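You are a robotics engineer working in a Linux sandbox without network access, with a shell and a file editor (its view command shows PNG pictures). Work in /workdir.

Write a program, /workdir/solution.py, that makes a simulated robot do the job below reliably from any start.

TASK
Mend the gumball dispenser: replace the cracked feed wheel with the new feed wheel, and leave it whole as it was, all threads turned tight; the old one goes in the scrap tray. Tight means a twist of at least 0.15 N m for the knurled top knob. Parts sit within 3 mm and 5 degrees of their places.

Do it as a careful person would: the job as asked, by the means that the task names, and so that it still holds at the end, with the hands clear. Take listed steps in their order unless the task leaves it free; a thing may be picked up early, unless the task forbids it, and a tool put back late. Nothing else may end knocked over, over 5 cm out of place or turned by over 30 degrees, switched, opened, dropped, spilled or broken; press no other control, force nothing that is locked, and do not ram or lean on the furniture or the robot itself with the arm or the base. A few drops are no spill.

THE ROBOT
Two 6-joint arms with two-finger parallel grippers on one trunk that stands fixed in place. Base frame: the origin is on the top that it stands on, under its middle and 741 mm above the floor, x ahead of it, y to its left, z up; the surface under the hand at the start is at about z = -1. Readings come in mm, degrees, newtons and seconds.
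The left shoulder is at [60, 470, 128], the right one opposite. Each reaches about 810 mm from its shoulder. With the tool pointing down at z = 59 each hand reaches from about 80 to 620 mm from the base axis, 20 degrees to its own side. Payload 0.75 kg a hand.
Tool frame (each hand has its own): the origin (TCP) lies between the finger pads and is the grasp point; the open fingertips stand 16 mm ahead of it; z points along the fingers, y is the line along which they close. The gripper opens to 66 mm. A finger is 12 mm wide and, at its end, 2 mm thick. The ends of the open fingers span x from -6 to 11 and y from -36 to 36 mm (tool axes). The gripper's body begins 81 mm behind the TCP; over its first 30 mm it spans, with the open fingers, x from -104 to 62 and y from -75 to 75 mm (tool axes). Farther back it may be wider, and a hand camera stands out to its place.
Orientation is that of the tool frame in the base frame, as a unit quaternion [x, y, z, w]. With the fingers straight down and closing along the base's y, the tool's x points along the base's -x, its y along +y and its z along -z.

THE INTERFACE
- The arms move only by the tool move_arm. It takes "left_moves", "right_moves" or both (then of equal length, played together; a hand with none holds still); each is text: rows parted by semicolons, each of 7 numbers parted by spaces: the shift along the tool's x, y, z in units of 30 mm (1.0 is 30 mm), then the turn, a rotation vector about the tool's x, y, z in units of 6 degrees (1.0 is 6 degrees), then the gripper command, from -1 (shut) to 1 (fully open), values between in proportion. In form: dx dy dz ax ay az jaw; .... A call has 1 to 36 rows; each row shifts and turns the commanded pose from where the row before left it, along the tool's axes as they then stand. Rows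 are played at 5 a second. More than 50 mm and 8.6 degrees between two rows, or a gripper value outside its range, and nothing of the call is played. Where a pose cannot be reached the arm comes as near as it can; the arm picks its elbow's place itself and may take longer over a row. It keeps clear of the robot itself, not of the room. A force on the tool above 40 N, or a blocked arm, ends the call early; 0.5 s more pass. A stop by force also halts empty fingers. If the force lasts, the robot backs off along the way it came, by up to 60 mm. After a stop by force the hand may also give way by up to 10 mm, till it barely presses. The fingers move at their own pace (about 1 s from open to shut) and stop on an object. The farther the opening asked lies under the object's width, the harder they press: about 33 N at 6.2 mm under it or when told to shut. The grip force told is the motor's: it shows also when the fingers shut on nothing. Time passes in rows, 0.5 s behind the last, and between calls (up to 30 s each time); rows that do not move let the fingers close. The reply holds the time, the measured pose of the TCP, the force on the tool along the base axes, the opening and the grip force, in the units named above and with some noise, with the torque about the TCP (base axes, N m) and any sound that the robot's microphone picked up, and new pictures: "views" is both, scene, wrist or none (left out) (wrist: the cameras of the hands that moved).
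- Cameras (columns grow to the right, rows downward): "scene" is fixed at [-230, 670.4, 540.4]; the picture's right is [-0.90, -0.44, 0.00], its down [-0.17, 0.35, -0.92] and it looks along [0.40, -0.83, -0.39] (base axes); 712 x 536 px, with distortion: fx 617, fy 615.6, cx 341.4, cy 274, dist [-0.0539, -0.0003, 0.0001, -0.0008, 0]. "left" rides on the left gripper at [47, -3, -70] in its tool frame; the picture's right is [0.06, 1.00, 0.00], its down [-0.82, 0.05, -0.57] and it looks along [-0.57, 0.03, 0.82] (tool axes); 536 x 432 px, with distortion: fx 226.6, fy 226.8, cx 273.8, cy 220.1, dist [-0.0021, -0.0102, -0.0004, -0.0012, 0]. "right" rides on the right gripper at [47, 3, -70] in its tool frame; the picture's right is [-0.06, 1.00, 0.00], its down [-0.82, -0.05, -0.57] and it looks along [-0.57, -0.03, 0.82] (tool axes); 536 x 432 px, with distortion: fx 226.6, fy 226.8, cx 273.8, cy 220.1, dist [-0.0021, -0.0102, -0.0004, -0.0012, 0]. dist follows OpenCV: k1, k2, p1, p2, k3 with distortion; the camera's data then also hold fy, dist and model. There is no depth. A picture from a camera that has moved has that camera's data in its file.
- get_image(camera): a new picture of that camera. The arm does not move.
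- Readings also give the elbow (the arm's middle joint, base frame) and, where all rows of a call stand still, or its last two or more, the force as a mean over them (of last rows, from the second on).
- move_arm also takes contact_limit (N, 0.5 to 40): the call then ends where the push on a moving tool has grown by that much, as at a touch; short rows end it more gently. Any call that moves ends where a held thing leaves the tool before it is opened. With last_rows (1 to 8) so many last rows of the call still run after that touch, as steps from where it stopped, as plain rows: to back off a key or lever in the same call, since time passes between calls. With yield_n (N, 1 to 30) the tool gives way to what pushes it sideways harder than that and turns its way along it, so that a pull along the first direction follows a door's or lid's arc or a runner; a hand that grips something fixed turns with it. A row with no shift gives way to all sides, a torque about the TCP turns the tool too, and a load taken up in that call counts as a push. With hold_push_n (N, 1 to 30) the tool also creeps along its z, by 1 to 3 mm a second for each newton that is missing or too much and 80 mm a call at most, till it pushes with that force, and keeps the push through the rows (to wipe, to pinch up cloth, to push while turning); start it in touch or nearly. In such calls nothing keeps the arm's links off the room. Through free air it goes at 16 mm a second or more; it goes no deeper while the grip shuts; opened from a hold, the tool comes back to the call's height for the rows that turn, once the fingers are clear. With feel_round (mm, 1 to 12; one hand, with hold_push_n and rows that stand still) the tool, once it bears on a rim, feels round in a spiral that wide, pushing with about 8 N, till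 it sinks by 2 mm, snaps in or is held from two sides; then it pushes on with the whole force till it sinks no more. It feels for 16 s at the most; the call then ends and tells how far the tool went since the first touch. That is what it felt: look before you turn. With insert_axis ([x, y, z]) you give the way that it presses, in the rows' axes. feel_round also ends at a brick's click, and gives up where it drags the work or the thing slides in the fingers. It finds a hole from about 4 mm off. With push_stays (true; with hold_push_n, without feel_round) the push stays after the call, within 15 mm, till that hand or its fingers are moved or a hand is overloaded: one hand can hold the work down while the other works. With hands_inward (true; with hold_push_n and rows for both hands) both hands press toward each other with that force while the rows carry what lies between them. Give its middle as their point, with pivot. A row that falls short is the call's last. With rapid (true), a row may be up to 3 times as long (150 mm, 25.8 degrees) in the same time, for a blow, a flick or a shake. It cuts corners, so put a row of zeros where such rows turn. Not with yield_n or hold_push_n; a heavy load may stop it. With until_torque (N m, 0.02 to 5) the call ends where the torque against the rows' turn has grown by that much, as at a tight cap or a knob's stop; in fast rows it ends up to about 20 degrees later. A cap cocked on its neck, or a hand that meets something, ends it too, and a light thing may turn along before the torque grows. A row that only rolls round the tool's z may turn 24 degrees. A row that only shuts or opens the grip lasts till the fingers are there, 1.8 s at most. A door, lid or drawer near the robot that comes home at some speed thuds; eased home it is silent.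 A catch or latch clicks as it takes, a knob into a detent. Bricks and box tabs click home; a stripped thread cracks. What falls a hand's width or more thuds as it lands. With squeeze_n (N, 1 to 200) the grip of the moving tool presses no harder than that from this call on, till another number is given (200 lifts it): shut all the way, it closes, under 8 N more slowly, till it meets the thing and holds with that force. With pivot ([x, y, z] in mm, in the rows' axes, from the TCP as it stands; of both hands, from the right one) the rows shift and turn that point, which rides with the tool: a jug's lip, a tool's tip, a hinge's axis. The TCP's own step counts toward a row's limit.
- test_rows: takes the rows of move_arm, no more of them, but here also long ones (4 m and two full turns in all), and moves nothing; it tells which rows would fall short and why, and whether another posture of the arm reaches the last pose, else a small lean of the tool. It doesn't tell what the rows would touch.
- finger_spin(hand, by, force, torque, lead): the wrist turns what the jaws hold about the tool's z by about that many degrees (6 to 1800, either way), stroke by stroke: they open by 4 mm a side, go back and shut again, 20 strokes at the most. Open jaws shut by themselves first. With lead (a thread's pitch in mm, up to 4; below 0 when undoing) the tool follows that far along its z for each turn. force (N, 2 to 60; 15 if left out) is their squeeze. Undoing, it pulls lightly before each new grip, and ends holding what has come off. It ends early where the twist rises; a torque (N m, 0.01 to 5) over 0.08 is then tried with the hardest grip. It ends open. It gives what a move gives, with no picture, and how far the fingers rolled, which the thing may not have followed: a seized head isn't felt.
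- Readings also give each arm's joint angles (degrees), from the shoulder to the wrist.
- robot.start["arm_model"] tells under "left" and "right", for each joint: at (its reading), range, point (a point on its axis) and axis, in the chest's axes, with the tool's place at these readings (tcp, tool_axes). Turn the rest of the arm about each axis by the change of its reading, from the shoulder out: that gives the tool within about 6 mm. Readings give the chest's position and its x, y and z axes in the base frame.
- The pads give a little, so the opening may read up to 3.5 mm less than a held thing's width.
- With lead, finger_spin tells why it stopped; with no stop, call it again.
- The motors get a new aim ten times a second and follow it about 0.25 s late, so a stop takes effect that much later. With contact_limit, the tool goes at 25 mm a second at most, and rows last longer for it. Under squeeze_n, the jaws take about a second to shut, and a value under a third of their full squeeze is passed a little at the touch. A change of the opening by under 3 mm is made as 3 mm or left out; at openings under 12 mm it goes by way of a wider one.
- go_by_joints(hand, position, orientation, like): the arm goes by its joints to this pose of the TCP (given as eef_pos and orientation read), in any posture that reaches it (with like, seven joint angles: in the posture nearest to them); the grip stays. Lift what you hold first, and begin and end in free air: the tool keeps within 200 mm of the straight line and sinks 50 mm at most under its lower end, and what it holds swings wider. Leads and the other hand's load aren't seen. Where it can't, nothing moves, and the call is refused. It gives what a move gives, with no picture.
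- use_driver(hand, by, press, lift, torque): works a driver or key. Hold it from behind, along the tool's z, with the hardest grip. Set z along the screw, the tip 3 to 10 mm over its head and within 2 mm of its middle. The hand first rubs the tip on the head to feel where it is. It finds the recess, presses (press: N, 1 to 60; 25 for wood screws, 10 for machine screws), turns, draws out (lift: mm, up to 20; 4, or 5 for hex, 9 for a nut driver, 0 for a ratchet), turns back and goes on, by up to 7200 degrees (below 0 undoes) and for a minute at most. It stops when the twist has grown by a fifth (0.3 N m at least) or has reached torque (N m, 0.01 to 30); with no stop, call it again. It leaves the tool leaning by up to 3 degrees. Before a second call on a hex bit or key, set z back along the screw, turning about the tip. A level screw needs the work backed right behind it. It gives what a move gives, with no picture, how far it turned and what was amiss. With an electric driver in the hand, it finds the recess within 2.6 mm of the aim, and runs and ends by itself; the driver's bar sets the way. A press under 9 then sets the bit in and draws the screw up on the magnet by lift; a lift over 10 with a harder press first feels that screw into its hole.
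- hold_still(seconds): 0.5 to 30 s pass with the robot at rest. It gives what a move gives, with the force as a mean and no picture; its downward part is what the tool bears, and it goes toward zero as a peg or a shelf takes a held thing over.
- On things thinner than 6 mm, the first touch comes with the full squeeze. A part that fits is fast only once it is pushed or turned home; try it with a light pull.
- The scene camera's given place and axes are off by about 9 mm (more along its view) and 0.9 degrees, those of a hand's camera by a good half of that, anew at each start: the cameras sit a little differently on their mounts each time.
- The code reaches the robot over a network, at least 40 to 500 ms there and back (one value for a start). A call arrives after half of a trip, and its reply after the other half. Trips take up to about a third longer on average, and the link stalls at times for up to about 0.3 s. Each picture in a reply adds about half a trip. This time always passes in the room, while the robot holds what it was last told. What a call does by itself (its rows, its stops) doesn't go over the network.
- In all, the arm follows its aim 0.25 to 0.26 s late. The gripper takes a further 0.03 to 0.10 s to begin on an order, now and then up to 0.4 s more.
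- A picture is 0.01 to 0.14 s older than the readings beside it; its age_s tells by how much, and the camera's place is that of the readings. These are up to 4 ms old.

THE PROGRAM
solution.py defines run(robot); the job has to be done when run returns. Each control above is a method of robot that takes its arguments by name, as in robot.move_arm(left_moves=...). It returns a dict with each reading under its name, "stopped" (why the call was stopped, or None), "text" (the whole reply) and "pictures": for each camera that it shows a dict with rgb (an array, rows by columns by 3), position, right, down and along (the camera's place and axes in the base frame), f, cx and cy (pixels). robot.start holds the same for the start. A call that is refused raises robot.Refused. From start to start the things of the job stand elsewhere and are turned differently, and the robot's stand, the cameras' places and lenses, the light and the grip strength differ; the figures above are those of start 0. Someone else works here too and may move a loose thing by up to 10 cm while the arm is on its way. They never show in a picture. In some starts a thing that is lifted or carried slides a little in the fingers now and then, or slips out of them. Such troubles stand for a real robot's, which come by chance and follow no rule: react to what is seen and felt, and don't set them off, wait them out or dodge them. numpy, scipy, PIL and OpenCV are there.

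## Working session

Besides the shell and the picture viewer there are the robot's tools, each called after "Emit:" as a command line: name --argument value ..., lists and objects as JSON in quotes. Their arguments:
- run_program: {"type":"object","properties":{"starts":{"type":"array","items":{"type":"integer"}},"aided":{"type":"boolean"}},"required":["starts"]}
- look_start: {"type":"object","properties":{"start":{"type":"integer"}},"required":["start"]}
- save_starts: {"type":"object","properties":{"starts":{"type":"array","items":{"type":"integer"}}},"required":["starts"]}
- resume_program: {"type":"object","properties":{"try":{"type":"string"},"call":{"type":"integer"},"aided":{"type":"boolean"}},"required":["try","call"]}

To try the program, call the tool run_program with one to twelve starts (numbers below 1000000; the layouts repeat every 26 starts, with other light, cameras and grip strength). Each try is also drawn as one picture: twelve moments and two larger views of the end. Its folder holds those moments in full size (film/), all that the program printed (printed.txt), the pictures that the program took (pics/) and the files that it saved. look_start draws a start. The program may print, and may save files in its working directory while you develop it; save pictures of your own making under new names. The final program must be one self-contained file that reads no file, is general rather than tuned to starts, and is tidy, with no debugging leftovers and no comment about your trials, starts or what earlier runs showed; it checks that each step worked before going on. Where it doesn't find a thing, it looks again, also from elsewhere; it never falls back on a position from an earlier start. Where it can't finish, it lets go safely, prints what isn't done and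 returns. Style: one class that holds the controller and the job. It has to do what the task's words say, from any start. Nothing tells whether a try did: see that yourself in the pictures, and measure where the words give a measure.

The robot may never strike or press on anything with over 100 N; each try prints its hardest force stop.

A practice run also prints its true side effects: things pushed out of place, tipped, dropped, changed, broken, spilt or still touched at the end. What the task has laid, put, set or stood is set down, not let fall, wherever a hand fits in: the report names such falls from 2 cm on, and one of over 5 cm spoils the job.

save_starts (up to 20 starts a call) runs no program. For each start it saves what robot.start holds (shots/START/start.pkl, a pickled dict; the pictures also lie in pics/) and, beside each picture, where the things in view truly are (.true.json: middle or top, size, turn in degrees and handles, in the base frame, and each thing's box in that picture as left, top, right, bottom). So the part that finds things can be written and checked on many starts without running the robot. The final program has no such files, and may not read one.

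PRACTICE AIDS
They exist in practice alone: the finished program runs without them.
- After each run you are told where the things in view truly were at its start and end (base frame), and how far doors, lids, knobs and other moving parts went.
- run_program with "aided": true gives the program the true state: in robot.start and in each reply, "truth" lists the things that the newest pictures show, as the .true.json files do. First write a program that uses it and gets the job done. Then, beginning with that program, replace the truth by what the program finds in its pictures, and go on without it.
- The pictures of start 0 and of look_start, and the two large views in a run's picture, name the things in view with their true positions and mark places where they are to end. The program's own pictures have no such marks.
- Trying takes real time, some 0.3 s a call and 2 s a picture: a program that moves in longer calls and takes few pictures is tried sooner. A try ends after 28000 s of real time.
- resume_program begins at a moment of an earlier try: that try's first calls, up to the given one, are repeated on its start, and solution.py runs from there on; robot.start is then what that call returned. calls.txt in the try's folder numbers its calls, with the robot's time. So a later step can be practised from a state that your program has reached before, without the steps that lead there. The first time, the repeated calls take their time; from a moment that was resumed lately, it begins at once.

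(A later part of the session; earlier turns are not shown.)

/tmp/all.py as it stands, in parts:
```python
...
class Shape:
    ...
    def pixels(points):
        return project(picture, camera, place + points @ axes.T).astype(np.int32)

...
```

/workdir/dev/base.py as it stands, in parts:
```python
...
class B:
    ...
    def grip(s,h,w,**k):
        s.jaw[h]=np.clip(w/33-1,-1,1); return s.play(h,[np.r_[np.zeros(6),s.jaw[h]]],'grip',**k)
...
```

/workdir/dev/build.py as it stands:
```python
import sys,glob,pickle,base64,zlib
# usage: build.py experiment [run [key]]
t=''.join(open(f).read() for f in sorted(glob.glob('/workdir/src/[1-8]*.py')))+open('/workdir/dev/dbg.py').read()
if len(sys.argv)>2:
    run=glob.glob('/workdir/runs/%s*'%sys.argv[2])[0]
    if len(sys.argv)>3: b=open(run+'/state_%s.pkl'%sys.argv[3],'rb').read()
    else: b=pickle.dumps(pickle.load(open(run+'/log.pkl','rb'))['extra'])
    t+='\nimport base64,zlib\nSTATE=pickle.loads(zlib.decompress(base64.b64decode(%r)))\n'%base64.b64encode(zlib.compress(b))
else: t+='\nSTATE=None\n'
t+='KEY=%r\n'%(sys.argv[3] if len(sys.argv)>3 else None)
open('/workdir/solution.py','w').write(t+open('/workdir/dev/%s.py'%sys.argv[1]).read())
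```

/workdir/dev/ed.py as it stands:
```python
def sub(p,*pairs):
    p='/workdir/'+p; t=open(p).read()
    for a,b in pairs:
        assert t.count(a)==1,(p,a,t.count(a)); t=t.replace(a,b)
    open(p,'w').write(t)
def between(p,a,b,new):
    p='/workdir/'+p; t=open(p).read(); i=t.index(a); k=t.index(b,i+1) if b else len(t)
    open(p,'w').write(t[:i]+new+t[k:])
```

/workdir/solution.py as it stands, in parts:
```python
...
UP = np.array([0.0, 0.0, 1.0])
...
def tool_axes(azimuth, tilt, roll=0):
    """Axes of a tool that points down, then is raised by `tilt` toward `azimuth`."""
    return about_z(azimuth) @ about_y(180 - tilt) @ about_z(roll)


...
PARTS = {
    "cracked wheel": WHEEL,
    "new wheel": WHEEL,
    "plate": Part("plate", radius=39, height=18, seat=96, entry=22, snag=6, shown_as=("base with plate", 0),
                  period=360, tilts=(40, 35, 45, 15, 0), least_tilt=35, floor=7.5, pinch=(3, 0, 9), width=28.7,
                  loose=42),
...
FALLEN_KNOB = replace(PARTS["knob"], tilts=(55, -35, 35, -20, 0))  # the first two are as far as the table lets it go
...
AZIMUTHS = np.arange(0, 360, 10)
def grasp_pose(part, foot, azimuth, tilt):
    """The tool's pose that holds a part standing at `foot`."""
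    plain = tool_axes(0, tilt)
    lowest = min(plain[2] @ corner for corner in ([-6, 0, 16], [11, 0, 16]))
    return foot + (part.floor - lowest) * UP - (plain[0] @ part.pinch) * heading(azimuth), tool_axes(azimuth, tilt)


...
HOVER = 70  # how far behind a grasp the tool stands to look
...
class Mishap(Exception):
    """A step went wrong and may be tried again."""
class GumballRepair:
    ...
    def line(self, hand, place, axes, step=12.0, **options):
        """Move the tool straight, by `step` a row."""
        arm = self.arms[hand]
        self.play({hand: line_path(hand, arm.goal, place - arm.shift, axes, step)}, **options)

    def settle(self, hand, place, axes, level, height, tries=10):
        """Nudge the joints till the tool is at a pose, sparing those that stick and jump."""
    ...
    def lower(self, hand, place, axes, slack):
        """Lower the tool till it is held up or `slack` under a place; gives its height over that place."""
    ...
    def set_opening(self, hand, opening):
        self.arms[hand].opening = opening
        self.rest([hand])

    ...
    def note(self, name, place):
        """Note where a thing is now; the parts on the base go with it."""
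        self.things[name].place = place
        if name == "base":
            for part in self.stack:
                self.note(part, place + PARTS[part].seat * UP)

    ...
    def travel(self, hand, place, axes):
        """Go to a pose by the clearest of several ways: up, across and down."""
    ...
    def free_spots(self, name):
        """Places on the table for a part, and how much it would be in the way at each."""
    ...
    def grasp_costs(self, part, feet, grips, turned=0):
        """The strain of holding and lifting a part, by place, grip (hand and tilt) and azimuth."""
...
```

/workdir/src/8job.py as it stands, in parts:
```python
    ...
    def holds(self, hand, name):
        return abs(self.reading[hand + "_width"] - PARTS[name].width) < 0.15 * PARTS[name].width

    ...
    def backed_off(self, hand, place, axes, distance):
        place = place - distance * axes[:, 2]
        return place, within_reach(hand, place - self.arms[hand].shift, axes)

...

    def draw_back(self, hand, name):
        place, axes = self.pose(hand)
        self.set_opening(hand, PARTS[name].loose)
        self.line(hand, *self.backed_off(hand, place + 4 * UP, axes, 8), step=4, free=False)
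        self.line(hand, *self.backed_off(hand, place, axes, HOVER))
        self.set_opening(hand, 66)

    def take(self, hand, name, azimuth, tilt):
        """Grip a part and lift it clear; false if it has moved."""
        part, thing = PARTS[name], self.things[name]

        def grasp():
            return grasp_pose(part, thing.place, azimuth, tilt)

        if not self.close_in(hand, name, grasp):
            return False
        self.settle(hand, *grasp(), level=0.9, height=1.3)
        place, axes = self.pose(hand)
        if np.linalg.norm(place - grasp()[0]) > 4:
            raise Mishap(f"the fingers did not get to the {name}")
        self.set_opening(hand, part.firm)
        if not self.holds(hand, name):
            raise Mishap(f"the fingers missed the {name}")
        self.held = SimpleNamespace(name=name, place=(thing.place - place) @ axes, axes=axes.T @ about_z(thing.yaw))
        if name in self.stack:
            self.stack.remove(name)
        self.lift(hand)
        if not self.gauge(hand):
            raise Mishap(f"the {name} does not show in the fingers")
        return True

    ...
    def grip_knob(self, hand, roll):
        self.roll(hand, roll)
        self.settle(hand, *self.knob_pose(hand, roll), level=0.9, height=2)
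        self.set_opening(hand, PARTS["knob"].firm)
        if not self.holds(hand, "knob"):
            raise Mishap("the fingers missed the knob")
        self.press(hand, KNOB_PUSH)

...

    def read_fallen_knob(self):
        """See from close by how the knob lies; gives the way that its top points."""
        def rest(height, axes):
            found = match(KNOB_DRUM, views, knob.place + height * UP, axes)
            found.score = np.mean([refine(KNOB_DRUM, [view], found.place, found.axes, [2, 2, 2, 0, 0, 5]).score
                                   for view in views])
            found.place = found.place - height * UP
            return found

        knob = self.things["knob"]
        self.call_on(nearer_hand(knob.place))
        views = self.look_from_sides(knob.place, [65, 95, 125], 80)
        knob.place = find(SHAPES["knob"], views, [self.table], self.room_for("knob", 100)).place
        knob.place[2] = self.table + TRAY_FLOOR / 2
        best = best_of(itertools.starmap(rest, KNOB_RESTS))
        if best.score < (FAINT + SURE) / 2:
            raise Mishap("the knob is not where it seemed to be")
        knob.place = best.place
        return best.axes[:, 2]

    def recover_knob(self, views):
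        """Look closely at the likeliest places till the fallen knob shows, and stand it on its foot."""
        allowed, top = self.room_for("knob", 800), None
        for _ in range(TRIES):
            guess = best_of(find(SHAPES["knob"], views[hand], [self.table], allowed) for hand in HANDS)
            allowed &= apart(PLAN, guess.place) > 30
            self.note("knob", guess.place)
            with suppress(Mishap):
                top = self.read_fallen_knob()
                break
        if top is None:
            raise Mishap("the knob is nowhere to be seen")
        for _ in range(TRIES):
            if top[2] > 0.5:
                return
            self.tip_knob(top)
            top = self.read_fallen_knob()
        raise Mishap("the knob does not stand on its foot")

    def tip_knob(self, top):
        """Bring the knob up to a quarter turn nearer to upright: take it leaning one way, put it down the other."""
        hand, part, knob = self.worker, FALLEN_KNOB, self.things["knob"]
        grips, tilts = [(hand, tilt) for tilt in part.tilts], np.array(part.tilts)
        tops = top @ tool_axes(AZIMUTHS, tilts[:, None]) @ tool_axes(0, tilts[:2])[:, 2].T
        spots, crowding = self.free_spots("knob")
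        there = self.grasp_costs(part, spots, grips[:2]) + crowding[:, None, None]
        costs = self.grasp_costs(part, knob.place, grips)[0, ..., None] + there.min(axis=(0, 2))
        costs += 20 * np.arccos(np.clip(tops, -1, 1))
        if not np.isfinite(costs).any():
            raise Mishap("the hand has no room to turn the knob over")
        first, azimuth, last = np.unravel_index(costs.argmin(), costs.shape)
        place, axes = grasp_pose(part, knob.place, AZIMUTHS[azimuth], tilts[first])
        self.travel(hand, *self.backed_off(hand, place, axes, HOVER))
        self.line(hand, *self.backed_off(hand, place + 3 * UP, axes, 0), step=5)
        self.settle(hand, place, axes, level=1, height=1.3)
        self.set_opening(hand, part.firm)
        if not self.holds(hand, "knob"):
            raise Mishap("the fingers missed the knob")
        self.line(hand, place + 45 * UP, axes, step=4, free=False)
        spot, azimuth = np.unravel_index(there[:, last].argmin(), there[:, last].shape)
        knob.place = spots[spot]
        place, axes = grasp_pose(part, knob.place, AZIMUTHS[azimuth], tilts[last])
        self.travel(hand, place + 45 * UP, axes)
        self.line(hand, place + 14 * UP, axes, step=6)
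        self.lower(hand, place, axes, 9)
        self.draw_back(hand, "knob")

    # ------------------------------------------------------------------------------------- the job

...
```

```bash
cd /workdir && python3 - <<'E'
exec(open('dev/ed.py').read())
between('src/8job.py','    def tip_knob','    # ------------------------------------------------------------------------------------- the job','''    def plan_tip(self, hand, top):
        """Tool poses, leaning opposite ways, to take the knob and put it down nearer to upright; and its new place."""
        part, foot, tilts = FALLEN_KNOB, self.things["knob"].place, np.array(FALLEN_KNOB.tilts)
        grips, (spots, crowding) = [(hand, tilt) for tilt in tilts], self.free_spots("knob")
        there = self.grasp_costs(part, spots, grips[:2]) + crowding[:, None, None]
        uprightness = top @ tool_axes(AZIMUTHS, tilts[:, None]) @ tool_axes(0, tilts[:2])[:, 2].T
        costs = (self.grasp_costs(part, foot, grips)[0, ..., None] + there.min(axis=(0, 2), initial=np.inf)
                 + 20 * np.arccos(uprightness.clip(-1, 1)))
        if not np.isfinite(costs).any():
            raise Mishap("the hand has no room to turn the knob over")
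        first, azimuth, last = np.unravel_index(costs.argmin(), costs.shape)
        spot, last_azimuth = np.unravel_index(there[:, last].argmin(), there[:, last].shape)
        return (grasp_pose(part, foot, AZIMUTHS[azimuth], tilts[first]),
                grasp_pose(part, spots[spot], AZIMUTHS[last_azimuth], tilts[last]), spots[spot])

    def tip_knob(self, top):
        hand = self.worker
        (place, axes), (end, end_axes), spot = self.plan_tip(hand, top)
        self.travel(hand, *self.backed_off(hand, place, axes, HOVER))
        self.line(hand, place + 3 * UP, axes, step=5)
        self.settle(hand, place, axes, level=1, height=1.3)
        self.grip(hand, "knob")
        self.line(hand, place + 45 * UP, axes, step=4, free=False)
        self.note("knob", spot)
        self.travel(hand, end + 45 * UP, end_axes)
        self.line(hand, end + 14 * UP, end_axes, step=6)
        self.lower(hand, end, end_axes, 9)
        self.draw_back(hand, "knob")

''')
sub('src/8job.py',('''        self.set_opening(hand, part.firm)
        if not self.holds(hand, name):
            raise Mishap(f"the fingers missed the {name}")
''','''        self.grip(hand, name)
'''),('''        self.set_opening(hand, PARTS["knob"].firm)
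        if not self.holds(hand, "knob"):
            raise Mishap("the fingers missed the knob")
''','''        self.grip(hand, "knob")
'''),('''    def draw_back(self''','''    def grip(self, hand, name):
        self.set_opening(hand, PARTS[name].firm)
        if not self.holds(hand, name):
            raise Mishap(f"the fingers missed the {name}")

    def draw_back(self'''),('''    def read_fallen_knob(self):''','''    # ------------------------------------------------------------------------------- a fallen knob

    def read_fallen_knob(self):'''))
t=open('src/8job.py').read(); a=t.index('    def recover_knob'); b=t.index('    def plan_tip'); c=t.index('    # ------------------------------------------------------------------------------------- the job')
open('src/8job.py','w').write(t[:a]+t[b:c]+t[a:b]+t[c:])
E
cat src/[1-8]*.py > solution.py; awk 'length>120' solution.py; wc -l solution.py; python3 -m pyflakes solution.py; python3 - <<'E'
import ast,re,collections
t=open('/workdir/solution.py').read(); c=collections.Counter(re.findall(r'[A-Za-z_]\w*',t))
N={n.id for n in ast.walk(ast.parse(t)) if isinstance(n,ast.Name) and isinstance(n.ctx,ast.Store)}|{n.name for n in ast.walk(ast.parse(t)) if isinstance(n,ast.FunctionDef)}
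print([n for n in N if c[n]<2])
for f in ast.walk(ast.parse(t)):
    if isinstance(f,ast.FunctionDef):
        S={n.id for n in ast.walk(f) if isinstance(n,ast.Name) and isinstance(n.ctx,ast.Store)}|{a.arg for a in f.args.args}; L={n.id for n in ast.walk(f) if isinstance(n,ast.Name) and isinstance(n.ctx,ast.Load)}
        if S-L-{'_'}: print(f.name,S-L-{'_'})
E
cat src/2cal.py; sed -n '/a fallen knob/,/the job$/p' src/8job.py
```

```text
1680 solution.py
['__init__', 'run', 'piece']
finger_mask {'piece'}

# ------------------------------------------------------------------- cameras and self-calibration

FINGER_CORNER = np.array([-2.1, 33.0, 15.65])  # inner corner of an open fingertip, tool frame
FINGER_HULL = np.array([[-2.1, 0, 15.7], [6.5, 0, 15.7], [6.5, 2.5, 15.7], [-18, 0, -75],
                        [22, 0, -50], [22, 16, -40], [25, 20, -55], [-18, 20, -75],
                        [25, 10, -46], [25, 30, -46], [25, 30, -62], [25, 10, -62]])
CALIBRATION_SPREAD = np.array([0.01, 0.3, 0.4, 3, 3, 3, 6, 6, 6, 0.6, 0.6, 0.6])


def project(picture, camera, points):
    """Pixels of points, seen by a camera given as (place, axes)."""
    local = (points - camera[0]) @ camera[1]
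    depth = np.maximum(local[..., 2], 1e-3)
    x, y = (np.clip(local[..., i] / depth, -1.45, 1.45) for i in (0, 1))
    k1, k2, p1, p2, k3 = picture["dist"]
    r2 = x * x + y * y
    gain = 1 + r2 * (k1 + r2 * (k2 + r2 * k3))
    return np.stack([picture["cx"] + picture["f"] * (x * gain + 2 * p1 * x * y + p2 * (r2 + 2 * x * x)),
                     picture["cy"] + picture["fy"] * (y * gain + p1 * (r2 + 2 * y * y) + 2 * p2 * x * y)], -1)


def sight_lines(picture, pixels):
    """Unit directions of pixels in the camera's axes."""
    lens = np.array([[picture["f"], 0, picture["cx"]], [0, picture["fy"], picture["cy"]], [0, 0, 1]])
    flat = cv2.undistortPoints(np.asarray(pixels, float).reshape(-1, 1, 2), lens, np.asarray(picture["dist"], float))
    return unit(np.c_[flat[:, 0], np.ones(len(flat))])


def sample(image, pixels):
    """Interpolated values of an image; zero outside it."""
    flat = pixels.reshape(-1, 2).astype(np.float32)
    padded = np.resize(flat, (len(flat) // 1000 + 1, 1000, 2))
    values = cv2.remap(image, padded, None, cv2.INTER_LINEAR)
    return values.reshape(-1, *image.shape[2:])[:len(flat)].reshape(pixels.shape[:-1] + image.shape[2:])


def told_camera(picture):
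    axes = np.c_[picture["right"], picture["down"], picture["along"]]
    return np.asarray(picture["position"], float), Rotation.from_matrix(axes).as_matrix()


def camera_mount(nominal, calibration):
    return nominal[0] + calibration[6:9], turn(calibration[9:]) @ nominal[1]


def hand_camera(hand, q, nominal, calibration):
    place, axes = forward(hand, q + calibration[:6])
    shift, mount = camera_mount(nominal, calibration)
    return place + axes @ shift, axes @ mount


def find_fingers(pictures):
    """The open fingers stay dark in all pictures: their mask and the pixels of their tip corners."""
    grey = np.array([p["rgb"].mean(axis=2) for p in pictures], np.float32)
    bright = np.sort(grey, axis=0)[len(grey) // 2:].mean(axis=0)
    rows, columns = bright.shape
    middle = bright[rows // 3:2 * rows // 3, columns // 5:4 * columns // 5]
    dark = ndimage.binary_opening(bright < np.mean(np.percentile(middle, [8, 70])) - 8, iterations=2)
    labels = ndimage.label(dark & (np.arange(columns) != columns // 2))[0]  # the gripper's rail may join them
    mask, corners = np.zeros(dark.shape, bool), []
    for inward, half in ((1, labels[rows // 2:, :columns // 2]), (-1, labels[rows // 2:, columns // 2:])):
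        finger = labels == np.bincount(half[half > 0]).argmax()
        mask |= finger
        span = np.flatnonzero(finger[:3 * rows // 4, columns // 5:4 * columns // 5].any(axis=1))
        edge = []
        for row in span:
            last = np.flatnonzero(finger[row])[::inward][-1]
            strip = bright[row, last + inward * np.arange(-3, 6)]
            share = np.clip((strip[-2:].mean() - strip) / max(strip[-2:].mean() - strip[:2].min(), 1), 0, 1)
            edge.append(last + inward * (share.sum() - 3.5))
        edge = np.array(edge)
        row = span[np.argmax(ndimage.median_filter(inward * edge + 0.12 * span, 7))]
        for _ in range(2):
            tip, side = (np.polyfit(span[near], edge[near], 1)
                         for near in (abs(span - row + 8.5) < 6.5, abs(span - row - 22) < 19))
            row = np.clip(np.roots(tip - side)[0], row - 3, row + 3)
        corners.append([np.polyval(side, row), row])
    return ndimage.binary_dilation(ndimage.binary_fill_holes(mask), iterations=4), np.array(corners)


def finger_mask(picture, mount, width):
    """The pixels that the fingers cover at an opening."""
    mask = np.zeros(picture["rgb"].shape[:2], np.uint8)
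    for side in (-1, 1):
        local = ((FINGER_HULL + [0, width / 2, 0]) * [1, side, 1] - mount[0]) @ mount[1]
        pixels = local[:, :2] / np.maximum(local[:, 2:], 1) * picture["f"] + [picture["cx"], picture["cy"]]
        for piece in (pixels[:8], pixels[8:]):
            cv2.fillConvexPoly(mask, cv2.convexHull(pixels.round().astype(np.int32)), 1)
    return ndimage.binary_dilation(mask, iterations=3)


def match_features(pictures, fingers):
    """Features that two pictures share: the pictures' numbers and the two sight lines."""
    sift = cv2.SIFT_create(1800, contrastThreshold=0.012, enable_precise_upscale=True)
    free = (~ndimage.binary_dilation(fingers, iterations=4)).astype(np.uint8)
    lines, marks = [], []
    for picture in pictures:
        keys, mark = sift.detectAndCompute(cv2.cvtColor(picture["rgb"], cv2.COLOR_RGB2GRAY), free)
        lines.append(sight_lines(picture, [key.pt for key in keys]))
        marks.append(np.sqrt(mark / mark.sum(axis=1, keepdims=True)))
    found = []
    for i, j in itertools.combinations(range(len(pictures)), 2):
        unlike = 1 - marks[i] @ marks[j].T
        best, two = unlike.argmin(axis=1), np.partition(unlike, 1, axis=1)
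        sure = np.flatnonzero(two[:, 0] < 0.55 * two[:, 1])
        if len(sure) >= 12:
            found.append((np.full(len(sure), i), np.full(len(sure), j), lines[i][sure], lines[j][best[sure]]))
    return [np.concatenate(column) for column in zip(*found)]


def calibrate(hand, views, nominal, fingers, corners):
    """Joint offsets and camera mount errors that make the sight lines of shared features meet.

    Also gives the number of features that agree with them.
    """
    first, second, lines_a, lines_b = match_features([v.picture for v in views], fingers)
    tips = FINGER_CORNER * [[1, -1, 1], [1, 1, 1]]
    picture = views[0].picture

    def misses(calibration):
        places, axes = map(np.array, zip(*(hand_camera(hand, v.q, nominal, calibration) for v in views)))
        a, b = np.einsum("nij,nj->ni", axes[first], lines_a), np.einsum("nij,nj->ni", axes[second], lines_b)
        base = places[second] - places[first]
        across_a, across_b = np.cross(base, a), np.cross(base, b)
        gap = (across_a * b).sum(axis=1) / np.sqrt((across_a ** 2 + across_b ** 2).sum(axis=1) + 1)
        tip_miss = project(picture, camera_mount(nominal, calibration), tips) - corners
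        return np.r_[gap * picture["f"], tip_miss.ravel() * 5, calibration / CALIBRATION_SPREAD]

    calibration, count = np.zeros(12), len(first)
    for scale in (16, 8, 8, 4, 4, 2, 2, 1, 1, 0.6, 0.6, 0.5, 0.5, 0.5, 0.5, 0.5):
        miss, jacobian = slopes(misses, calibration)
        weight = np.ones(len(miss))
        weight[:count] = 0.7 / scale / (1 + (miss[:count] / (1.5 * scale)) ** 2)
        calibration -= np.linalg.lstsq(jacobian * weight[:, None], miss * weight, rcond=None)[0]
    return calibration, int((np.abs(miss[:count]) < 0.5).sum())

    # ------------------------------------------------------------------------------- a fallen knob

    def read_fallen_knob(self):
        """See from close by how the knob lies; gives the way that its top points."""
        def rest(height, axes):
            found = match(KNOB_DRUM, views, knob.place + height * UP, axes)
            found.score = np.mean([refine(KNOB_DRUM, [view], found.place, found.axes, [2, 2, 2, 0, 0, 5]).score
                                   for view in views])
            found.place = found.place - height * UP
            return found

        knob = self.things["knob"]
        self.call_on(nearer_hand(knob.place))
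        views = self.look_from_sides(knob.place, [65, 95, 125], 80)
        knob.place = find(SHAPES["knob"], views, [self.table], self.room_for("knob", 100)).place
        knob.place[2] = self.table + TRAY_FLOOR / 2
        best = best_of(itertools.starmap(rest, KNOB_RESTS))
        if best.score < (FAINT + SURE) / 2:
            raise Mishap("the knob is not where it seemed to be")
        knob.place = best.place
        return best.axes[:, 2]

    def plan_tip(self, hand, top):
        """Tool poses, leaning opposite ways, to take the knob and put it down nearer to upright; and its new place."""
        part, foot, tilts = FALLEN_KNOB, self.things["knob"].place, np.array(FALLEN_KNOB.tilts)
        grips, (spots, crowding) = [(hand, tilt) for tilt in tilts], self.free_spots("knob")
        there = self.grasp_costs(part, spots, grips[:2]) + crowding[:, None, None]
        uprightness = top @ tool_axes(AZIMUTHS, tilts[:, None]) @ tool_axes(0, tilts[:2])[:, 2].T
        costs = (self.grasp_costs(part, foot, grips)[0, ..., None] + there.min(axis=(0, 2), initial=np.inf)
                 + 20 * np.arccos(uprightness.clip(-1, 1)))
        if not np.isfinite(costs).any():
            raise Mishap("the hand has no room to turn the knob over")
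        first, azimuth, last = np.unravel_index(costs.argmin(), costs.shape)
        spot, last_azimuth = np.unravel_index(there[:, last].argmin(), there[:, last].shape)
        return (grasp_pose(part, foot, AZIMUTHS[azimuth], tilts[first]),
                grasp_pose(part, spots[spot], AZIMUTHS[last_azimuth], tilts[last]), spots[spot])

    def tip_knob(self, top):
        hand = self.worker
        (place, axes), (end, end_axes), spot = self.plan_tip(hand, top)
        self.travel(hand, *self.backed_off(hand, place, axes, HOVER))
        self.line(hand, place + 3 * UP, axes, step=5)
        self.settle(hand, place, axes, level=1, height=1.3)
        self.grip(hand, "knob")
        self.line(hand, place + 45 * UP, axes, step=4, free=False)
        self.note("knob", spot)
        self.travel(hand, end + 45 * UP, end_axes)
        self.line(hand, end + 14 * UP, end_axes, step=6)
        self.lower(hand, end, end_axes, 9)
        self.draw_back(hand, "knob")

    def recover_knob(self, views):
        """Look closely at the likeliest places till the fallen knob shows, and stand it on its foot."""
        allowed, top = self.room_for("knob", 800), None
        for _ in range(TRIES):
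            guess = best_of(find(SHAPES["knob"], views[hand], [self.table], allowed) for hand in HANDS)
            allowed &= apart(PLAN, guess.place) > 30
            self.note("knob", guess.place)
            with suppress(Mishap):
                top = self.read_fallen_knob()
                break
        if top is None:
            raise Mishap("the knob is nowhere to be seen")
        for _ in range(TRIES):
            if top[2] > 0.5:
                return
            self.tip_knob(top)
            top = self.read_fallen_knob()
        raise Mishap("the knob does not stand on its foot")
    # ------------------------------------------------------------------------------------- the job
python3.13: No module named pyflakes
```

```bash
cd /workdir && python3 - <<'E'
exec(open('dev/ed.py').read())
sub('src/2cal.py',('''        for piece in (pixels[:8], pixels[8:]):
            cv2.fillConvexPoly''','''        cv2.fillConvexPoly'''))
E
python3 dev/build.py e21 033_start574 end
```

```text
(no output)
```

Emit:
resume_program --try "033_start574" --call 780 --aided true

```text
start 574: the program ran to its end; ended at 1810 s after 152 calls; force stops 0; side effects: none; picture: runs/051_start574/film.png
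truly, at the start (base frame, mm): red machine base middle [283.0, -81.0, 107.0], turned -120.0 degrees; new feed wheel middle [127.0, -103.0, 8.0], turned -23.0 degrees; brush plate middle [285.0, -82.0, 98.0], turned -120.0 degrees; gumball globe middle [285.0, -82.0, 135.0], turned -120.0 degrees; globe lid middle [285.0, -82.0, 198.0], turned -120.0 degrees; knurled top knob middle [285.0, -82.0, 222.0], turned -120.0 degrees; scrap tray top [160.0, 164.0, -3.0], turned 24.0 degrees; gumball refill jar middle [492.0, 310.0, 58.0], turned -91.0 degrees; leaflet middle [369.0, -481.0, 126.0], turned -90.0 degrees
truly, at the end (base frame, mm): red machine base middle [283.0, -80.0, 107.0], turned -120.0 degrees; new feed wheel middle [286.0, -81.0, 96.0], turned -1.0 degrees; brush plate middle [286.0, -82.0, 98.0], turned -113.0 degrees; gumball globe middle [286.0, -80.0, 135.0], turned -120.0 degrees; globe lid middle [286.0, -81.0, 198.0], turned -113.0 degrees; knurled top knob middle [285.0, -81.0, 228.0], turned -89.0 degrees; cracked feed wheel middle [160.0, 164.0, 12.0], turned 130.0 degrees; scrap tray top [160.0, 164.0, -3.0], turned 24.0 degrees; gumball refill jar middle [492.0, 310.0, 58.0], turned -91.0 degrees; leaflet middle [369.0, -481.0, 126.0], turned -90.0 degrees
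[4] SEARCH knob
[30] .knob? [ 202.5 -244.8   -4.9]
[42] .knob top [ 0.  0. -1.] [ 202.6 -245.7   -4.4]
[42] .   truth (knob [ 205. -246.    2.] 28 180)
[42] .TIP
[65] .knob? [  36.  -240.    -4.8]
[75] .knob top [ 0.8 -0.6  0. ] [  41.4 -243.4   -4.9]
[75] .   truth (knob [  44. -244.    7.] -130 90)
[75] .TIP
[100] .knob? [   8.  -156.    -4.8]
[111] .knob top [-0. -0.  1.] [   7.3 -154.3   -5.8]
[111] .   truth (knob [  10. -155.    2.] -69 0)
[111] found {yaw:-39.74 place:[   7.3 -154.3   -5.8]} (new wheel plate globe lid)
[111]    truth (base [283. -80. 107.] -120 0) (knob [  10. -155.    2.] -69 0)
[111] === STATE knob_seat t 1744.50
[111] .plan {hand:right tilt:0 azimuth:230 target:seat place:[282.  -79.8 220.7] yaw:290.00 cost:2.37}
[122] ..gauge#11 [ 1.6  0.1 19.1] d [-0.  -0.2 -0.3] [-0.   0.2 -0. ] lean 0.37 s 0.71 w 27.60
[129] ..gauge#13 [ 1.6  0.  19.1] d [ 0.  -0.1 -0. ] [ 0.   0.1 -0. ] lean 0.54 s 0.72 w 27.30
[135] ..gauge#14 [ 1.7  0.  19.1] d [ 0. -0. -0.] [ 0.   0.1 -0. ] lean 0.34 s 0.72 w 27.30
[152] ..gap 6.93
[152]    truth (base [283. -80. 107.] -120 0) (knob [285. -81. 228.] -89 0)
```

```bash
cd /workdir && ls runs | tail -3 && cat src/[1-8]*.py > solution.py && cp solution.py final_b.py && awk 'length>120' solution.py; wc -l solution.py; grep -n "truth\|pickle\|open(" solution.py; python3 -c "import solution"
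```

```text
049_start979
050_start1141
051_start574
1679 solution.py
```

Emit:
run_program --starts '[2002,2029,2056,2083,2110,2137,2164,2191,2218,2245,2260,2287]'

```text
start 2002: the program ran to its end; ended at 1227 s after 635 calls; force stops 0; side effects: none; picture: runs/052_start2002/film.png
truly, at the start (base frame, mm): red machine base middle [160.0, -12.0, 112.0], turned -114.0 degrees; new feed wheel middle [148.0, -211.0, 13.0], turned 23.0 degrees; brush plate middle [162.0, -13.0, 103.0], turned -114.0 degrees; gumball globe middle [162.0, -13.0, 140.0], turned -114.0 degrees; globe lid middle [162.0, -13.0, 203.0], turned -114.0 degrees; knurled top knob middle [162.0, -13.0, 227.0], turned -114.0 degrees; cracked feed wheel middle [162.0, -13.0, 101.0], turned -114.0 degrees; scrap tray top [202.0, 183.0, 2.0], turned -27.0 degrees; scrap tray middle [202.0, 183.0, 12.0], turned -117.0 degrees; gumball refill jar middle [481.0, 355.0, 63.0], turned -85.0 degrees; leaflet middle [464.0, -333.0, 131.0], turned -85.0 degrees
truly, at the end (base frame, mm): red machine base middle [160.0, -12.0, 112.0], turned -114.0 degrees; new feed wheel middle [162.0, -14.0, 101.0], turned 125.0 degrees; brush plate middle [162.0, -14.0, 103.0], turned -112.0 degrees; gumball globe middle [162.0, -13.0, 140.0], turned -114.0 degrees; globe lid middle [162.0, -13.0, 203.0], turned -114.0 degrees; knurled top knob middle [162.0, -13.0, 227.0], turned 96.0 degrees; cracked feed wheel middle [202.0, 184.0, 17.0], turned -154.0 degrees; scrap tray top [202.0, 183.0, 2.0], turned -27.0 degrees; leaflet middle [464.0, -333.0, 131.0], turned -85.0 degrees; gumball refill jar middle [481.0, 355.0, 63.0], turned -85.0 degrees; scrap tray middle [202.0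, 183.0, 12.0], turned -117.0 degrees
The dispenser is mended.

start 2029: the program ran to its end; ended at 2176 s after 1180 calls; force stops 0; side effects: none; picture: runs/052_start2029/film.png
truly, at the start (base frame, mm): red machine base middle [77.0, -125.0, 106.0], turned -79.0 degrees; brush plate middle [79.0, -125.0, 97.0], turned -79.0 degrees; gumball globe middle [79.0, -125.0, 134.0], turned -79.0 degrees; globe lid middle [79.0, -125.0, 197.0], turned -79.0 degrees; knurled top knob middle [79.0, -125.0, 221.0], turned -79.0 degrees; cracked feed wheel middle [79.0, -125.0, 95.0], turned -79.0 degrees; scrap tray top [20.0, 149.0, -4.0], turned 8.0 degrees; leaflet middle [491.0, -390.0, 125.0], turned -90.0 degrees; gumball refill jar middle [460.0, 361.0, 57.0], turned -86.0 degrees
truly, at the end (base frame, mm): red machine base middle [77.0, -122.0, 106.0], turned -78.0 degrees; new feed wheel middle [80.0, -121.0, 95.0], turned 161.0 degrees; brush plate middle [80.0, -121.0, 97.0], turned -78.0 degrees; gumball globe middle [79.0, -121.0, 134.0], turned -80.0 degrees; globe lid middle [79.0, -122.0, 197.0], turned -89.0 degrees; knurled top knob middle [79.0, -121.0, 221.0], turned -68.0 degrees; cracked feed wheel middle [22.0, 148.0, 11.0], turned 21.0 degrees; scrap tray top [20.0, 149.0, -4.0], turned 8.0 degrees; leaflet middle [491.0, -390.0, 125.0], turned -90.0 degrees; gumball refill jar middle [460.0, 361.0, 57.0], turned -86.0 degrees
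Trouble: the plate has turned under the globe.
The dispenser is mended.

start 2056: the program ran to its end; ended at 2723 s after 1254 calls; force stops 0; side effects: none; picture: runs/052_start2056/film.png
truly, at the start (base frame, mm): red machine base middle [283.0, -81.0, 112.0], turned -120.0 degrees; new feed wheel middle [127.0, -103.0, 13.0], turned -23.0 degrees; brush plate middle [285.0, -82.0, 103.0], turned -120.0 degrees; gumball globe middle [285.0, -82.0, 140.0], turned -120.0 degrees; globe lid middle [285.0, -82.0, 203.0], turned -120.0 degrees; knurled top knob middle [285.0, -82.0, 227.0], turned -120.0 degrees; cracked feed wheel middle [285.0, -82.0, 101.0], turned -120.0 degrees; scrap tray top [160.0, 164.0, 2.0], turned 24.0 degrees; gumball refill jar middle [493.0, 310.0, 63.0], turned -91.0 degrees; leaflet middle [369.0, -481.0, 131.0], turned -90.0 degrees
truly, at the end (base frame, mm): red machine base middle [282.0, -82.0, 112.0], turned -120.0 degrees; new feed wheel middle [285.0, -83.0, 101.0], turned 0.0 degrees; brush plate middle [285.0, -84.0, 103.0], turned -121.0 degrees; gumball globe middle [286.0, -83.0, 140.0], turned -122.0 degrees; globe lid middle [285.0, -83.0, 203.0], turned -128.0 degrees; knurled top knob middle [285.0, -83.0, 227.0], turned 116.0 degrees; cracked feed wheel middle [160.0, 163.0, 17.0], turned 130.0 degrees; scrap tray top [160.0, 164.0, 2.0], turned 24.0 degrees; leaflet middle [369.0, -481.0, 131.0], turned -90.0 degrees; gumball refill jar middle [493.0, 310.0, 63.0], turned -91.0 degrees
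Trouble: the fingers missed the globe.
Trouble: the plate has turned under the globe.
The dispenser is mended.

start 2083: the program ran to its end; ended at 1283 s after 663 calls; force stops 0; side effects: none; picture: runs/052_start2083/film.png
truly, at the start (base frame, mm): red machine base middle [173.0, -200.0, 108.0], turned -83.0 degrees; new feed wheel middle [-22.0, -304.0, 9.0], turned 164.0 degrees; brush plate middle [175.0, -199.0, 99.0], turned -83.0 degrees; gumball globe middle [175.0, -199.0, 136.0], turned -83.0 degrees; globe lid middle [175.0, -199.0, 199.0], turned -83.0 degrees; knurled top knob middle [175.0, -199.0, 223.0], turned -83.0 degrees; cracked feed wheel middle [175.0, -199.0, 97.0], turned -83.0 degrees; leaflet middle [409.0, -454.0, 127.0], turned -90.0 degrees; gumball refill jar middle [462.0, 259.0, 59.0], turned -94.0 degrees
truly, at the end (base frame, mm): red machine base middle [174.0, -198.0, 108.0], turned -84.0 degrees; new feed wheel middle [177.0, -198.0, 97.0], turned -84.0 degrees; brush plate middle [178.0, -197.0, 99.0], turned -84.0 degrees; gumball globe middle [176.0, -198.0, 136.0], turned -84.0 degrees; globe lid middle [177.0, -198.0, 199.0], turned -77.0 degrees; knurled top knob middle [177.0, -197.0, 223.0], turned 79.0 degrees; cracked feed wheel middle [97.0, 224.0, 13.0], turned 19.0 degrees; scrap tray top [97.0, 219.0, -2.0], turned -15.0 degrees; leaflet middle [409.0, -454.0, 127.0], turned -90.0 degrees; gumball refill jar middle [462.0, 259.0, 59.0], turned -94.0 degrees; scrap tray middle [97.0, 219.0, 8.0], turned -105.0 degrees
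The dispenser is mended.

start 2110: the program ran to its end; ended at 1239 s after 641 calls; force stops 0; side effects: none; picture: runs/052_start2110/film.png
truly, at the start (base frame, mm): red machine base middle [214.0, -30.0, 106.0], turned -42.0 degrees; new feed wheel middle [66.0, -308.0, 7.0], turned 103.0 degrees; brush plate middle [216.0, -28.0, 97.0], turned -42.0 degrees; gumball globe middle [216.0, -28.0, 134.0], turned -42.0 degrees; globe lid middle [216.0, -28.0, 197.0], turned -42.0 degrees; knurled top knob middle [216.0, -28.0, 221.0], turned -42.0 degrees; cracked feed wheel middle [216.0, -28.0, 95.0], turned -42.0 degrees; scrap tray top [171.0, 157.0, -4.0], turned 9.0 degrees; scrap tray middle [171.0, 157.0, 6.0], turned -81.0 degrees; gumball refill jar middle [433.0, 356.0, 57.0], turned -84.0 degrees; leaflet middle [465.0, -380.0, 125.0], turned -91.0 degrees
truly, at the end (base frame, mm): red machine base middle [214.0, -31.0, 106.0], turned -42.0 degrees; new feed wheel middle [216.0, -29.0, 95.0], turned -43.0 degrees; brush plate middle [217.0, -30.0, 97.0], turned -41.0 degrees; gumball globe middle [216.0, -30.0, 134.0], turned -43.0 degrees; globe lid middle [216.0, -29.0, 197.0], turned -49.0 degrees; knurled top knob middle [216.0, -29.0, 221.0], turned -147.0 degrees; cracked feed wheel middle [170.0, 156.0, 11.0], turned -82.0 degrees; scrap tray top [171.0, 157.0, -4.0], turned 9.0 degrees; leaflet middle [465.0, -380.0, 125.0], turned -91.0 degrees; gumball refill jar middle [433.0, 356.0, 57.0], turned -84.0 degrees
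The dispenser is mended.

start 2137: the program ran to its end; ended at 1510 s after 764 calls; force stops 1, the hardest at 40 N; side effects: none; picture: runs/052_start2137/film.png
truly, at the start (base frame, mm): red machine base middle [306.0, -23.0, 112.0], turned -24.0 degrees; new feed wheel middle [90.0, -284.0, 13.0], turned -130.0 degrees; brush plate middle [307.0, -21.0, 103.0], turned -24.0 degrees; gumball globe middle [307.0, -21.0, 140.0], turned -24.0 degrees; globe lid middle [307.0, -21.0, 203.0], turned -24.0 degrees; knurled top knob middle [307.0, -21.0, 227.0], turned -24.0 degrees; cracked feed wheel middle [307.0, -21.0, 101.0], turned -24.0 degrees; scrap tray middle [61.0, 179.0, 12.0], turned -110.0 degrees; gumball refill jar middle [481.0, 346.0, 63.0], turned -86.0 degrees
truly, at the end (base frame, mm): red machine base middle [306.0, -23.0, 112.0], turned -24.0 degrees; new feed wheel middle [307.0, -20.0, 101.0], turned -25.0 degrees; brush plate middle [307.0, -21.0, 103.0], turned -28.0 degrees; gumball globe middle [308.0, -21.0, 140.0], turned 114.0 degrees; globe lid middle [307.0, -21.0, 203.0], turned -17.0 degrees; knurled top knob middle [307.0, -21.0, 227.0], turned -22.0 degrees; cracked feed wheel middle [60.0, 180.0, 17.0], turned 145.0 degrees; scrap tray top [61.0, 179.0, 2.0], turned -20.0 degrees; leaflet middle [493.0, -444.0, 130.0], turned -99.0 degrees; gumball refill jar middle [481.0, 346.0, 63.0], turned -86.0 degrees
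Trouble: the arm stopped short: stopped in row 1 (right hand): the force on the tool passed its limit at 40 N (the readings are from after the stop); the commanded pose is now the measured one.
The dispenser is mended.

start 2164: the program ran to its end; ended at 1201 s after 653 calls; force stops 0; side effects: none; picture: runs/052_start2164/film.png
truly, at the start (base frame, mm): red machine base middle [246.0, -17.0, 111.0], turned -97.0 degrees; new feed wheel middle [177.0, -231.0, 12.0], turned -24.0 degrees; brush plate middle [249.0, -18.0, 102.0], turned -97.0 degrees; gumball globe middle [249.0, -18.0, 139.0], turned -97.0 degrees; globe lid middle [249.0, -18.0, 202.0], turned -97.0 degrees; knurled top knob middle [249.0, -18.0, 226.0], turned -97.0 degrees; cracked feed wheel middle [249.0, -18.0, 100.0], turned -97.0 degrees; scrap tray top [196.0, 234.0, 1.0], turned 28.0 degrees; scrap tray middle [196.0, 234.0, 11.0], turned -62.0 degrees; leaflet middle [417.0, -330.0, 129.0], turned -72.0 degrees
truly, at the end (base frame, mm): red machine base middle [247.0, -18.0, 111.0], turned -96.0 degrees; new feed wheel middle [250.0, -19.0, 100.0], turned 23.0 degrees; brush plate middle [250.0, -20.0, 102.0], turned -99.0 degrees; gumball globe middle [250.0, -18.0, 139.0], turned -96.0 degrees; globe lid middle [249.0, -19.0, 202.0], turned -92.0 degrees; knurled top knob middle [249.0, -19.0, 226.0], turned 43.0 degrees; cracked feed wheel middle [198.0, 236.0, 16.0], turned -26.0 degrees; scrap tray top [196.0, 234.0, 1.0], turned 28.0 degrees; leaflet middle [417.0, -330.0, 129.0], turned -72.0 degrees; gumball refill jar middle [481.0, 413.0, 62.0], turned -86.0 degrees; scrap tray middle [196.0, 234.0, 11.0], turned -62.0 degrees
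The dispenser is mended.

start 2191: the program ran to its end; ended at 1395 s after 726 calls; force stops 0; side effects: none; picture: runs/052_start2191/film.png
truly, at the start (base frame, mm): red machine base middle [206.0, 12.0, 112.0], turned -98.0 degrees; new feed wheel middle [18.0, -196.0, 13.0], turned -18.0 degrees; brush plate middle [209.0, 12.0, 103.0], turned -98.0 degrees; gumball globe middle [209.0, 12.0, 140.0], turned -98.0 degrees; globe lid middle [209.0, 12.0, 203.0], turned -98.0 degrees; knurled top knob middle [209.0, 12.0, 227.0], turned -98.0 degrees; cracked feed wheel middle [209.0, 12.0, 101.0], turned -98.0 degrees; scrap tray top [217.0, 298.0, 2.0], turned 34.0 degrees; leaflet middle [395.0, -405.0, 131.0], turned -79.0 degrees; scrap tray middle [217.0, 298.0, 12.0], turned -56.0 degrees; gumball refill jar middle [525.0, 340.0, 63.0], turned -94.0 degrees
truly, at the end (base frame, mm): red machine base middle [206.0, 13.0, 112.0], turned -98.0 degrees; new feed wheel middle [210.0, 13.0, 101.0], turned -97.0 degrees; brush plate middle [210.0, 12.0, 103.0], turned -97.0 degrees; gumball globe middle [210.0, 12.0, 140.0], turned -95.0 degrees; globe lid middle [209.0, 12.0, 203.0], turned -8.0 degrees; knurled top knob middle [209.0, 12.0, 227.0], turned 13.0 degrees; cracked feed wheel middle [218.0, 300.0, 17.0], turned 102.0 degrees; scrap tray top [217.0, 299.0, 2.0], turned 34.0 degrees; leaflet middle [395.0, -405.0, 131.0], turned -79.0 degrees; gumball refill jar middle [525.0, 340.0, 63.0], turned -94.0 degrees; scrap tray middle [217.0, 299.0, 12.0], turned -56.0 degrees
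Trouble: the arm stopped short: stopped in row 12 (left hand): the held thing left the tool; the commanded pose is now the measured one.
Trouble: the globe has slipped from the fingers.
The dispenser is mended.

start 2218: the program ran to its end; ended at 1237 s after 658 calls; force stops 0; side effects: none; picture: runs/052_start2218/film.png
truly, at the start (base frame, mm): red machine base middle [159.0, -49.0, 108.0], turned -76.0 degrees; new feed wheel middle [8.0, -195.0, 9.0], turned -47.0 degrees; brush plate middle [161.0, -49.0, 99.0], turned -76.0 degrees; gumball globe middle [161.0, -49.0, 136.0], turned -76.0 degrees; globe lid middle [161.0, -49.0, 199.0], turned -76.0 degrees; knurled top knob middle [161.0, -49.0, 223.0], turned -76.0 degrees; cracked feed wheel middle [161.0, -49.0, 97.0], turned -76.0 degrees; scrap tray top [55.0, 176.0, -2.0], turned 1.0 degrees; gumball refill jar middle [444.0, 346.0, 59.0], turned -91.0 degrees; leaflet middle [355.0, -444.0, 127.0], turned -101.0 degrees
truly, at the end (base frame, mm): red machine base middle [158.0, -48.0, 108.0], turned -76.0 degrees; new feed wheel middle [160.0, -48.0, 97.0], turned 42.0 degrees; brush plate middle [161.0, -47.0, 99.0], turned -77.0 degrees; gumball globe middle [161.0, -49.0, 136.0], turned -76.0 degrees; globe lid middle [160.0, -48.0, 199.0], turned -72.0 degrees; knurled top knob middle [160.0, -48.0, 223.0], turned -50.0 degrees; cracked feed wheel middle [54.0, 176.0, 13.0], turned -145.0 degrees; scrap tray top [55.0, 176.0, -2.0], turned 1.0 degrees; leaflet middle [355.0, -444.0, 127.0], turned -101.0 degrees; gumball refill jar middle [444.0, 346.0, 59.0], turned -91.0 degrees
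The dispenser is mended.

start 2245: the program ran to its end; ended at 1372 s after 650 calls; force stops 0; side effects: none; picture: runs/052_start2245/film.png
truly, at the start (base frame, mm): red machine base middle [180.0, -71.0, 111.0], turned -115.0 degrees; new feed wheel middle [121.0, -207.0, 12.0], turned -2.0 degrees; brush plate middle [182.0, -72.0, 102.0], turned -115.0 degrees; gumball globe middle [182.0, -72.0, 139.0], turned -115.0 degrees; globe lid middle [182.0, -72.0, 202.0], turned -115.0 degrees; knurled top knob middle [182.0, -72.0, 226.0], turned -115.0 degrees; cracked feed wheel middle [182.0, -72.0, 100.0], turned -115.0 degrees; scrap tray top [183.0, 204.0, 1.0], turned -15.0 degrees; scrap tray middle [183.0, 204.0, 11.0], turned -105.0 degrees; gumball refill jar middle [507.0, 254.0, 62.0], turned -96.0 degrees; leaflet middle [384.0, -546.0, 130.0], turned -85.0 degrees
truly, at the end (base frame, mm): red machine base middle [180.0, -70.0, 111.0], turned -115.0 degrees; new feed wheel middle [183.0, -71.0, 100.0], turned 6.0 degrees; brush plate middle [182.0, -71.0, 102.0], turned -116.0 degrees; gumball globe middle [182.0, -70.0, 139.0], turned -115.0 degrees; globe lid middle [182.0, -71.0, 202.0], turned -118.0 degrees; knurled top knob middle [182.0, -71.0, 226.0], turned 174.0 degrees; cracked feed wheel middle [183.0, 205.0, 16.0], turned -174.0 degrees; scrap tray top [183.0, 204.0, 1.0], turned -15.0 degrees; leaflet middle [384.0, -546.0, 130.0], turned -85.0 degrees; gumball refill jar middle [507.0, 254.0, 62.0], turned -96.0 degrees; scrap tray middle [183.0, 204.0, 11.0], turned -105.0 degrees
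The dispenser is mended.

start 2260: the program ran to its end; ended at 1209 s after 645 calls; force stops 0; side effects: none; picture: runs/052_start2260/film.png
truly, at the start (base frame, mm): red machine base middle [167.0, -14.0, 105.0], turned -151.0 degrees; new feed wheel middle [91.0, -213.0, 6.0], turned -160.0 degrees; brush plate middle [168.0, -16.0, 96.0], turned -151.0 degrees; gumball globe middle [168.0, -16.0, 133.0], turned -151.0 degrees; globe lid middle [168.0, -16.0, 196.0], turned -151.0 degrees; knurled top knob middle [168.0, -16.0, 220.0], turned -151.0 degrees; cracked feed wheel middle [168.0, -16.0, 94.0], turned -151.0 degrees; scrap tray top [88.0, 181.0, -5.0], turned 9.0 degrees; leaflet middle [544.0, -430.0, 124.0], turned -90.0 degrees; gumball refill jar middle [514.0, 316.0, 56.0], turned -91.0 degrees; scrap tray middle [88.0, 181.0, 5.0], turned -81.0 degrees
truly, at the end (base frame, mm): red machine base middle [167.0, -15.0, 105.0], turned -152.0 degrees; new feed wheel middle [167.0, -17.0, 94.0], turned -34.0 degrees; brush plate middle [168.0, -17.0, 96.0], turned -153.0 degrees; gumball globe middle [168.0, -16.0, 133.0], turned -148.0 degrees; globe lid middle [168.0, -17.0, 196.0], turned -67.0 degrees; knurled top knob middle [168.0, -17.0, 220.0], turned -80.0 degrees; cracked feed wheel middle [86.0, 179.0, 10.0], turned 180.0 degrees; scrap tray top [88.0, 181.0, -5.0], turned 9.0 degrees; leaflet middle [544.0, -430.0, 124.0], turned -90.0 degrees; gumball refill jar middle [514.0, 316.0, 56.0], turned -91.0 degrees
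The dispenser is mended.

start 2287: the program ran to its end; ended at 1225 s after 669 calls; force stops 0; side effects: none; picture: runs/052_start2287/film.png
truly, at the start (base frame, mm): red machine base middle [240.0, -71.0, 106.0], turned -117.0 degrees; new feed wheel middle [80.0, -129.0, 7.0], turned 89.0 degrees; brush plate middle [242.0, -72.0, 97.0], turned -117.0 degrees; gumball globe middle [242.0, -72.0, 134.0], turned -117.0 degrees; globe lid middle [242.0, -72.0, 197.0], turned -117.0 degrees; knurled top knob middle [242.0, -72.0, 221.0], turned -117.0 degrees; cracked feed wheel middle [242.0, -72.0, 95.0], turned -117.0 degrees; scrap tray top [192.0, 265.0, -4.0], turned 25.0 degrees; scrap tray middle [192.0, 265.0, 6.0], turned -65.0 degrees; leaflet middle [454.0, -441.0, 125.0], turned -91.0 degrees; gumball refill jar middle [461.0, 366.0, 57.0], turned -86.0 degrees
truly, at the end (base frame, mm): red machine base middle [243.0, -71.0, 106.0], turned -118.0 degrees; new feed wheel middle [245.0, -71.0, 95.0], turned 121.0 degrees; brush plate middle [245.0, -72.0, 97.0], turned -120.0 degrees; gumball globe middle [245.0, -73.0, 134.0], turned -150.0 degrees; globe lid middle [245.0, -72.0, 197.0], turned -3.0 degrees; knurled top knob middle [245.0, -72.0, 221.0], turned 172.0 degrees; cracked feed wheel middle [190.0, 265.0, 11.0], turned 172.0 degrees; scrap tray top [192.0, 265.0, -4.0], turned 25.0 degrees; leaflet middle [454.0, -441.0, 125.0], turned -91.0 degrees; gumball refill jar middle [461.0, 366.0, 57.0], turned -86.0 degrees; scrap tray middle [192.0, 265.0, 6.0], turned -65.0 degrees
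The dispenser is mended.
```

```bash
cd /workdir; ls runs/052_start2137 runs/052_start2137/film; head -3 runs/052_start2137/calls.txt | cut -c1-300; grep -n -i "stop\|limit" runs/052_start{2137,2191,2056}/calls.txt | cut -c1-330 | head
```

```text
runs/052_start2137:
calls.txt
film
film.png
pics
printed.txt
solution.py

runs/052_start2137/film:
00_0s.png
01_40s.png
02_112s.png
03_180s.png
04_258s.png
05_357s.png
06_506s.png
07_702s.png
08_920s.png
09_1131s.png
10_1324s.png
11_1510s.png
1 0.9 s go_by_joints
2 1.9 s go_by_joints
3 8.1 s move_arm
```

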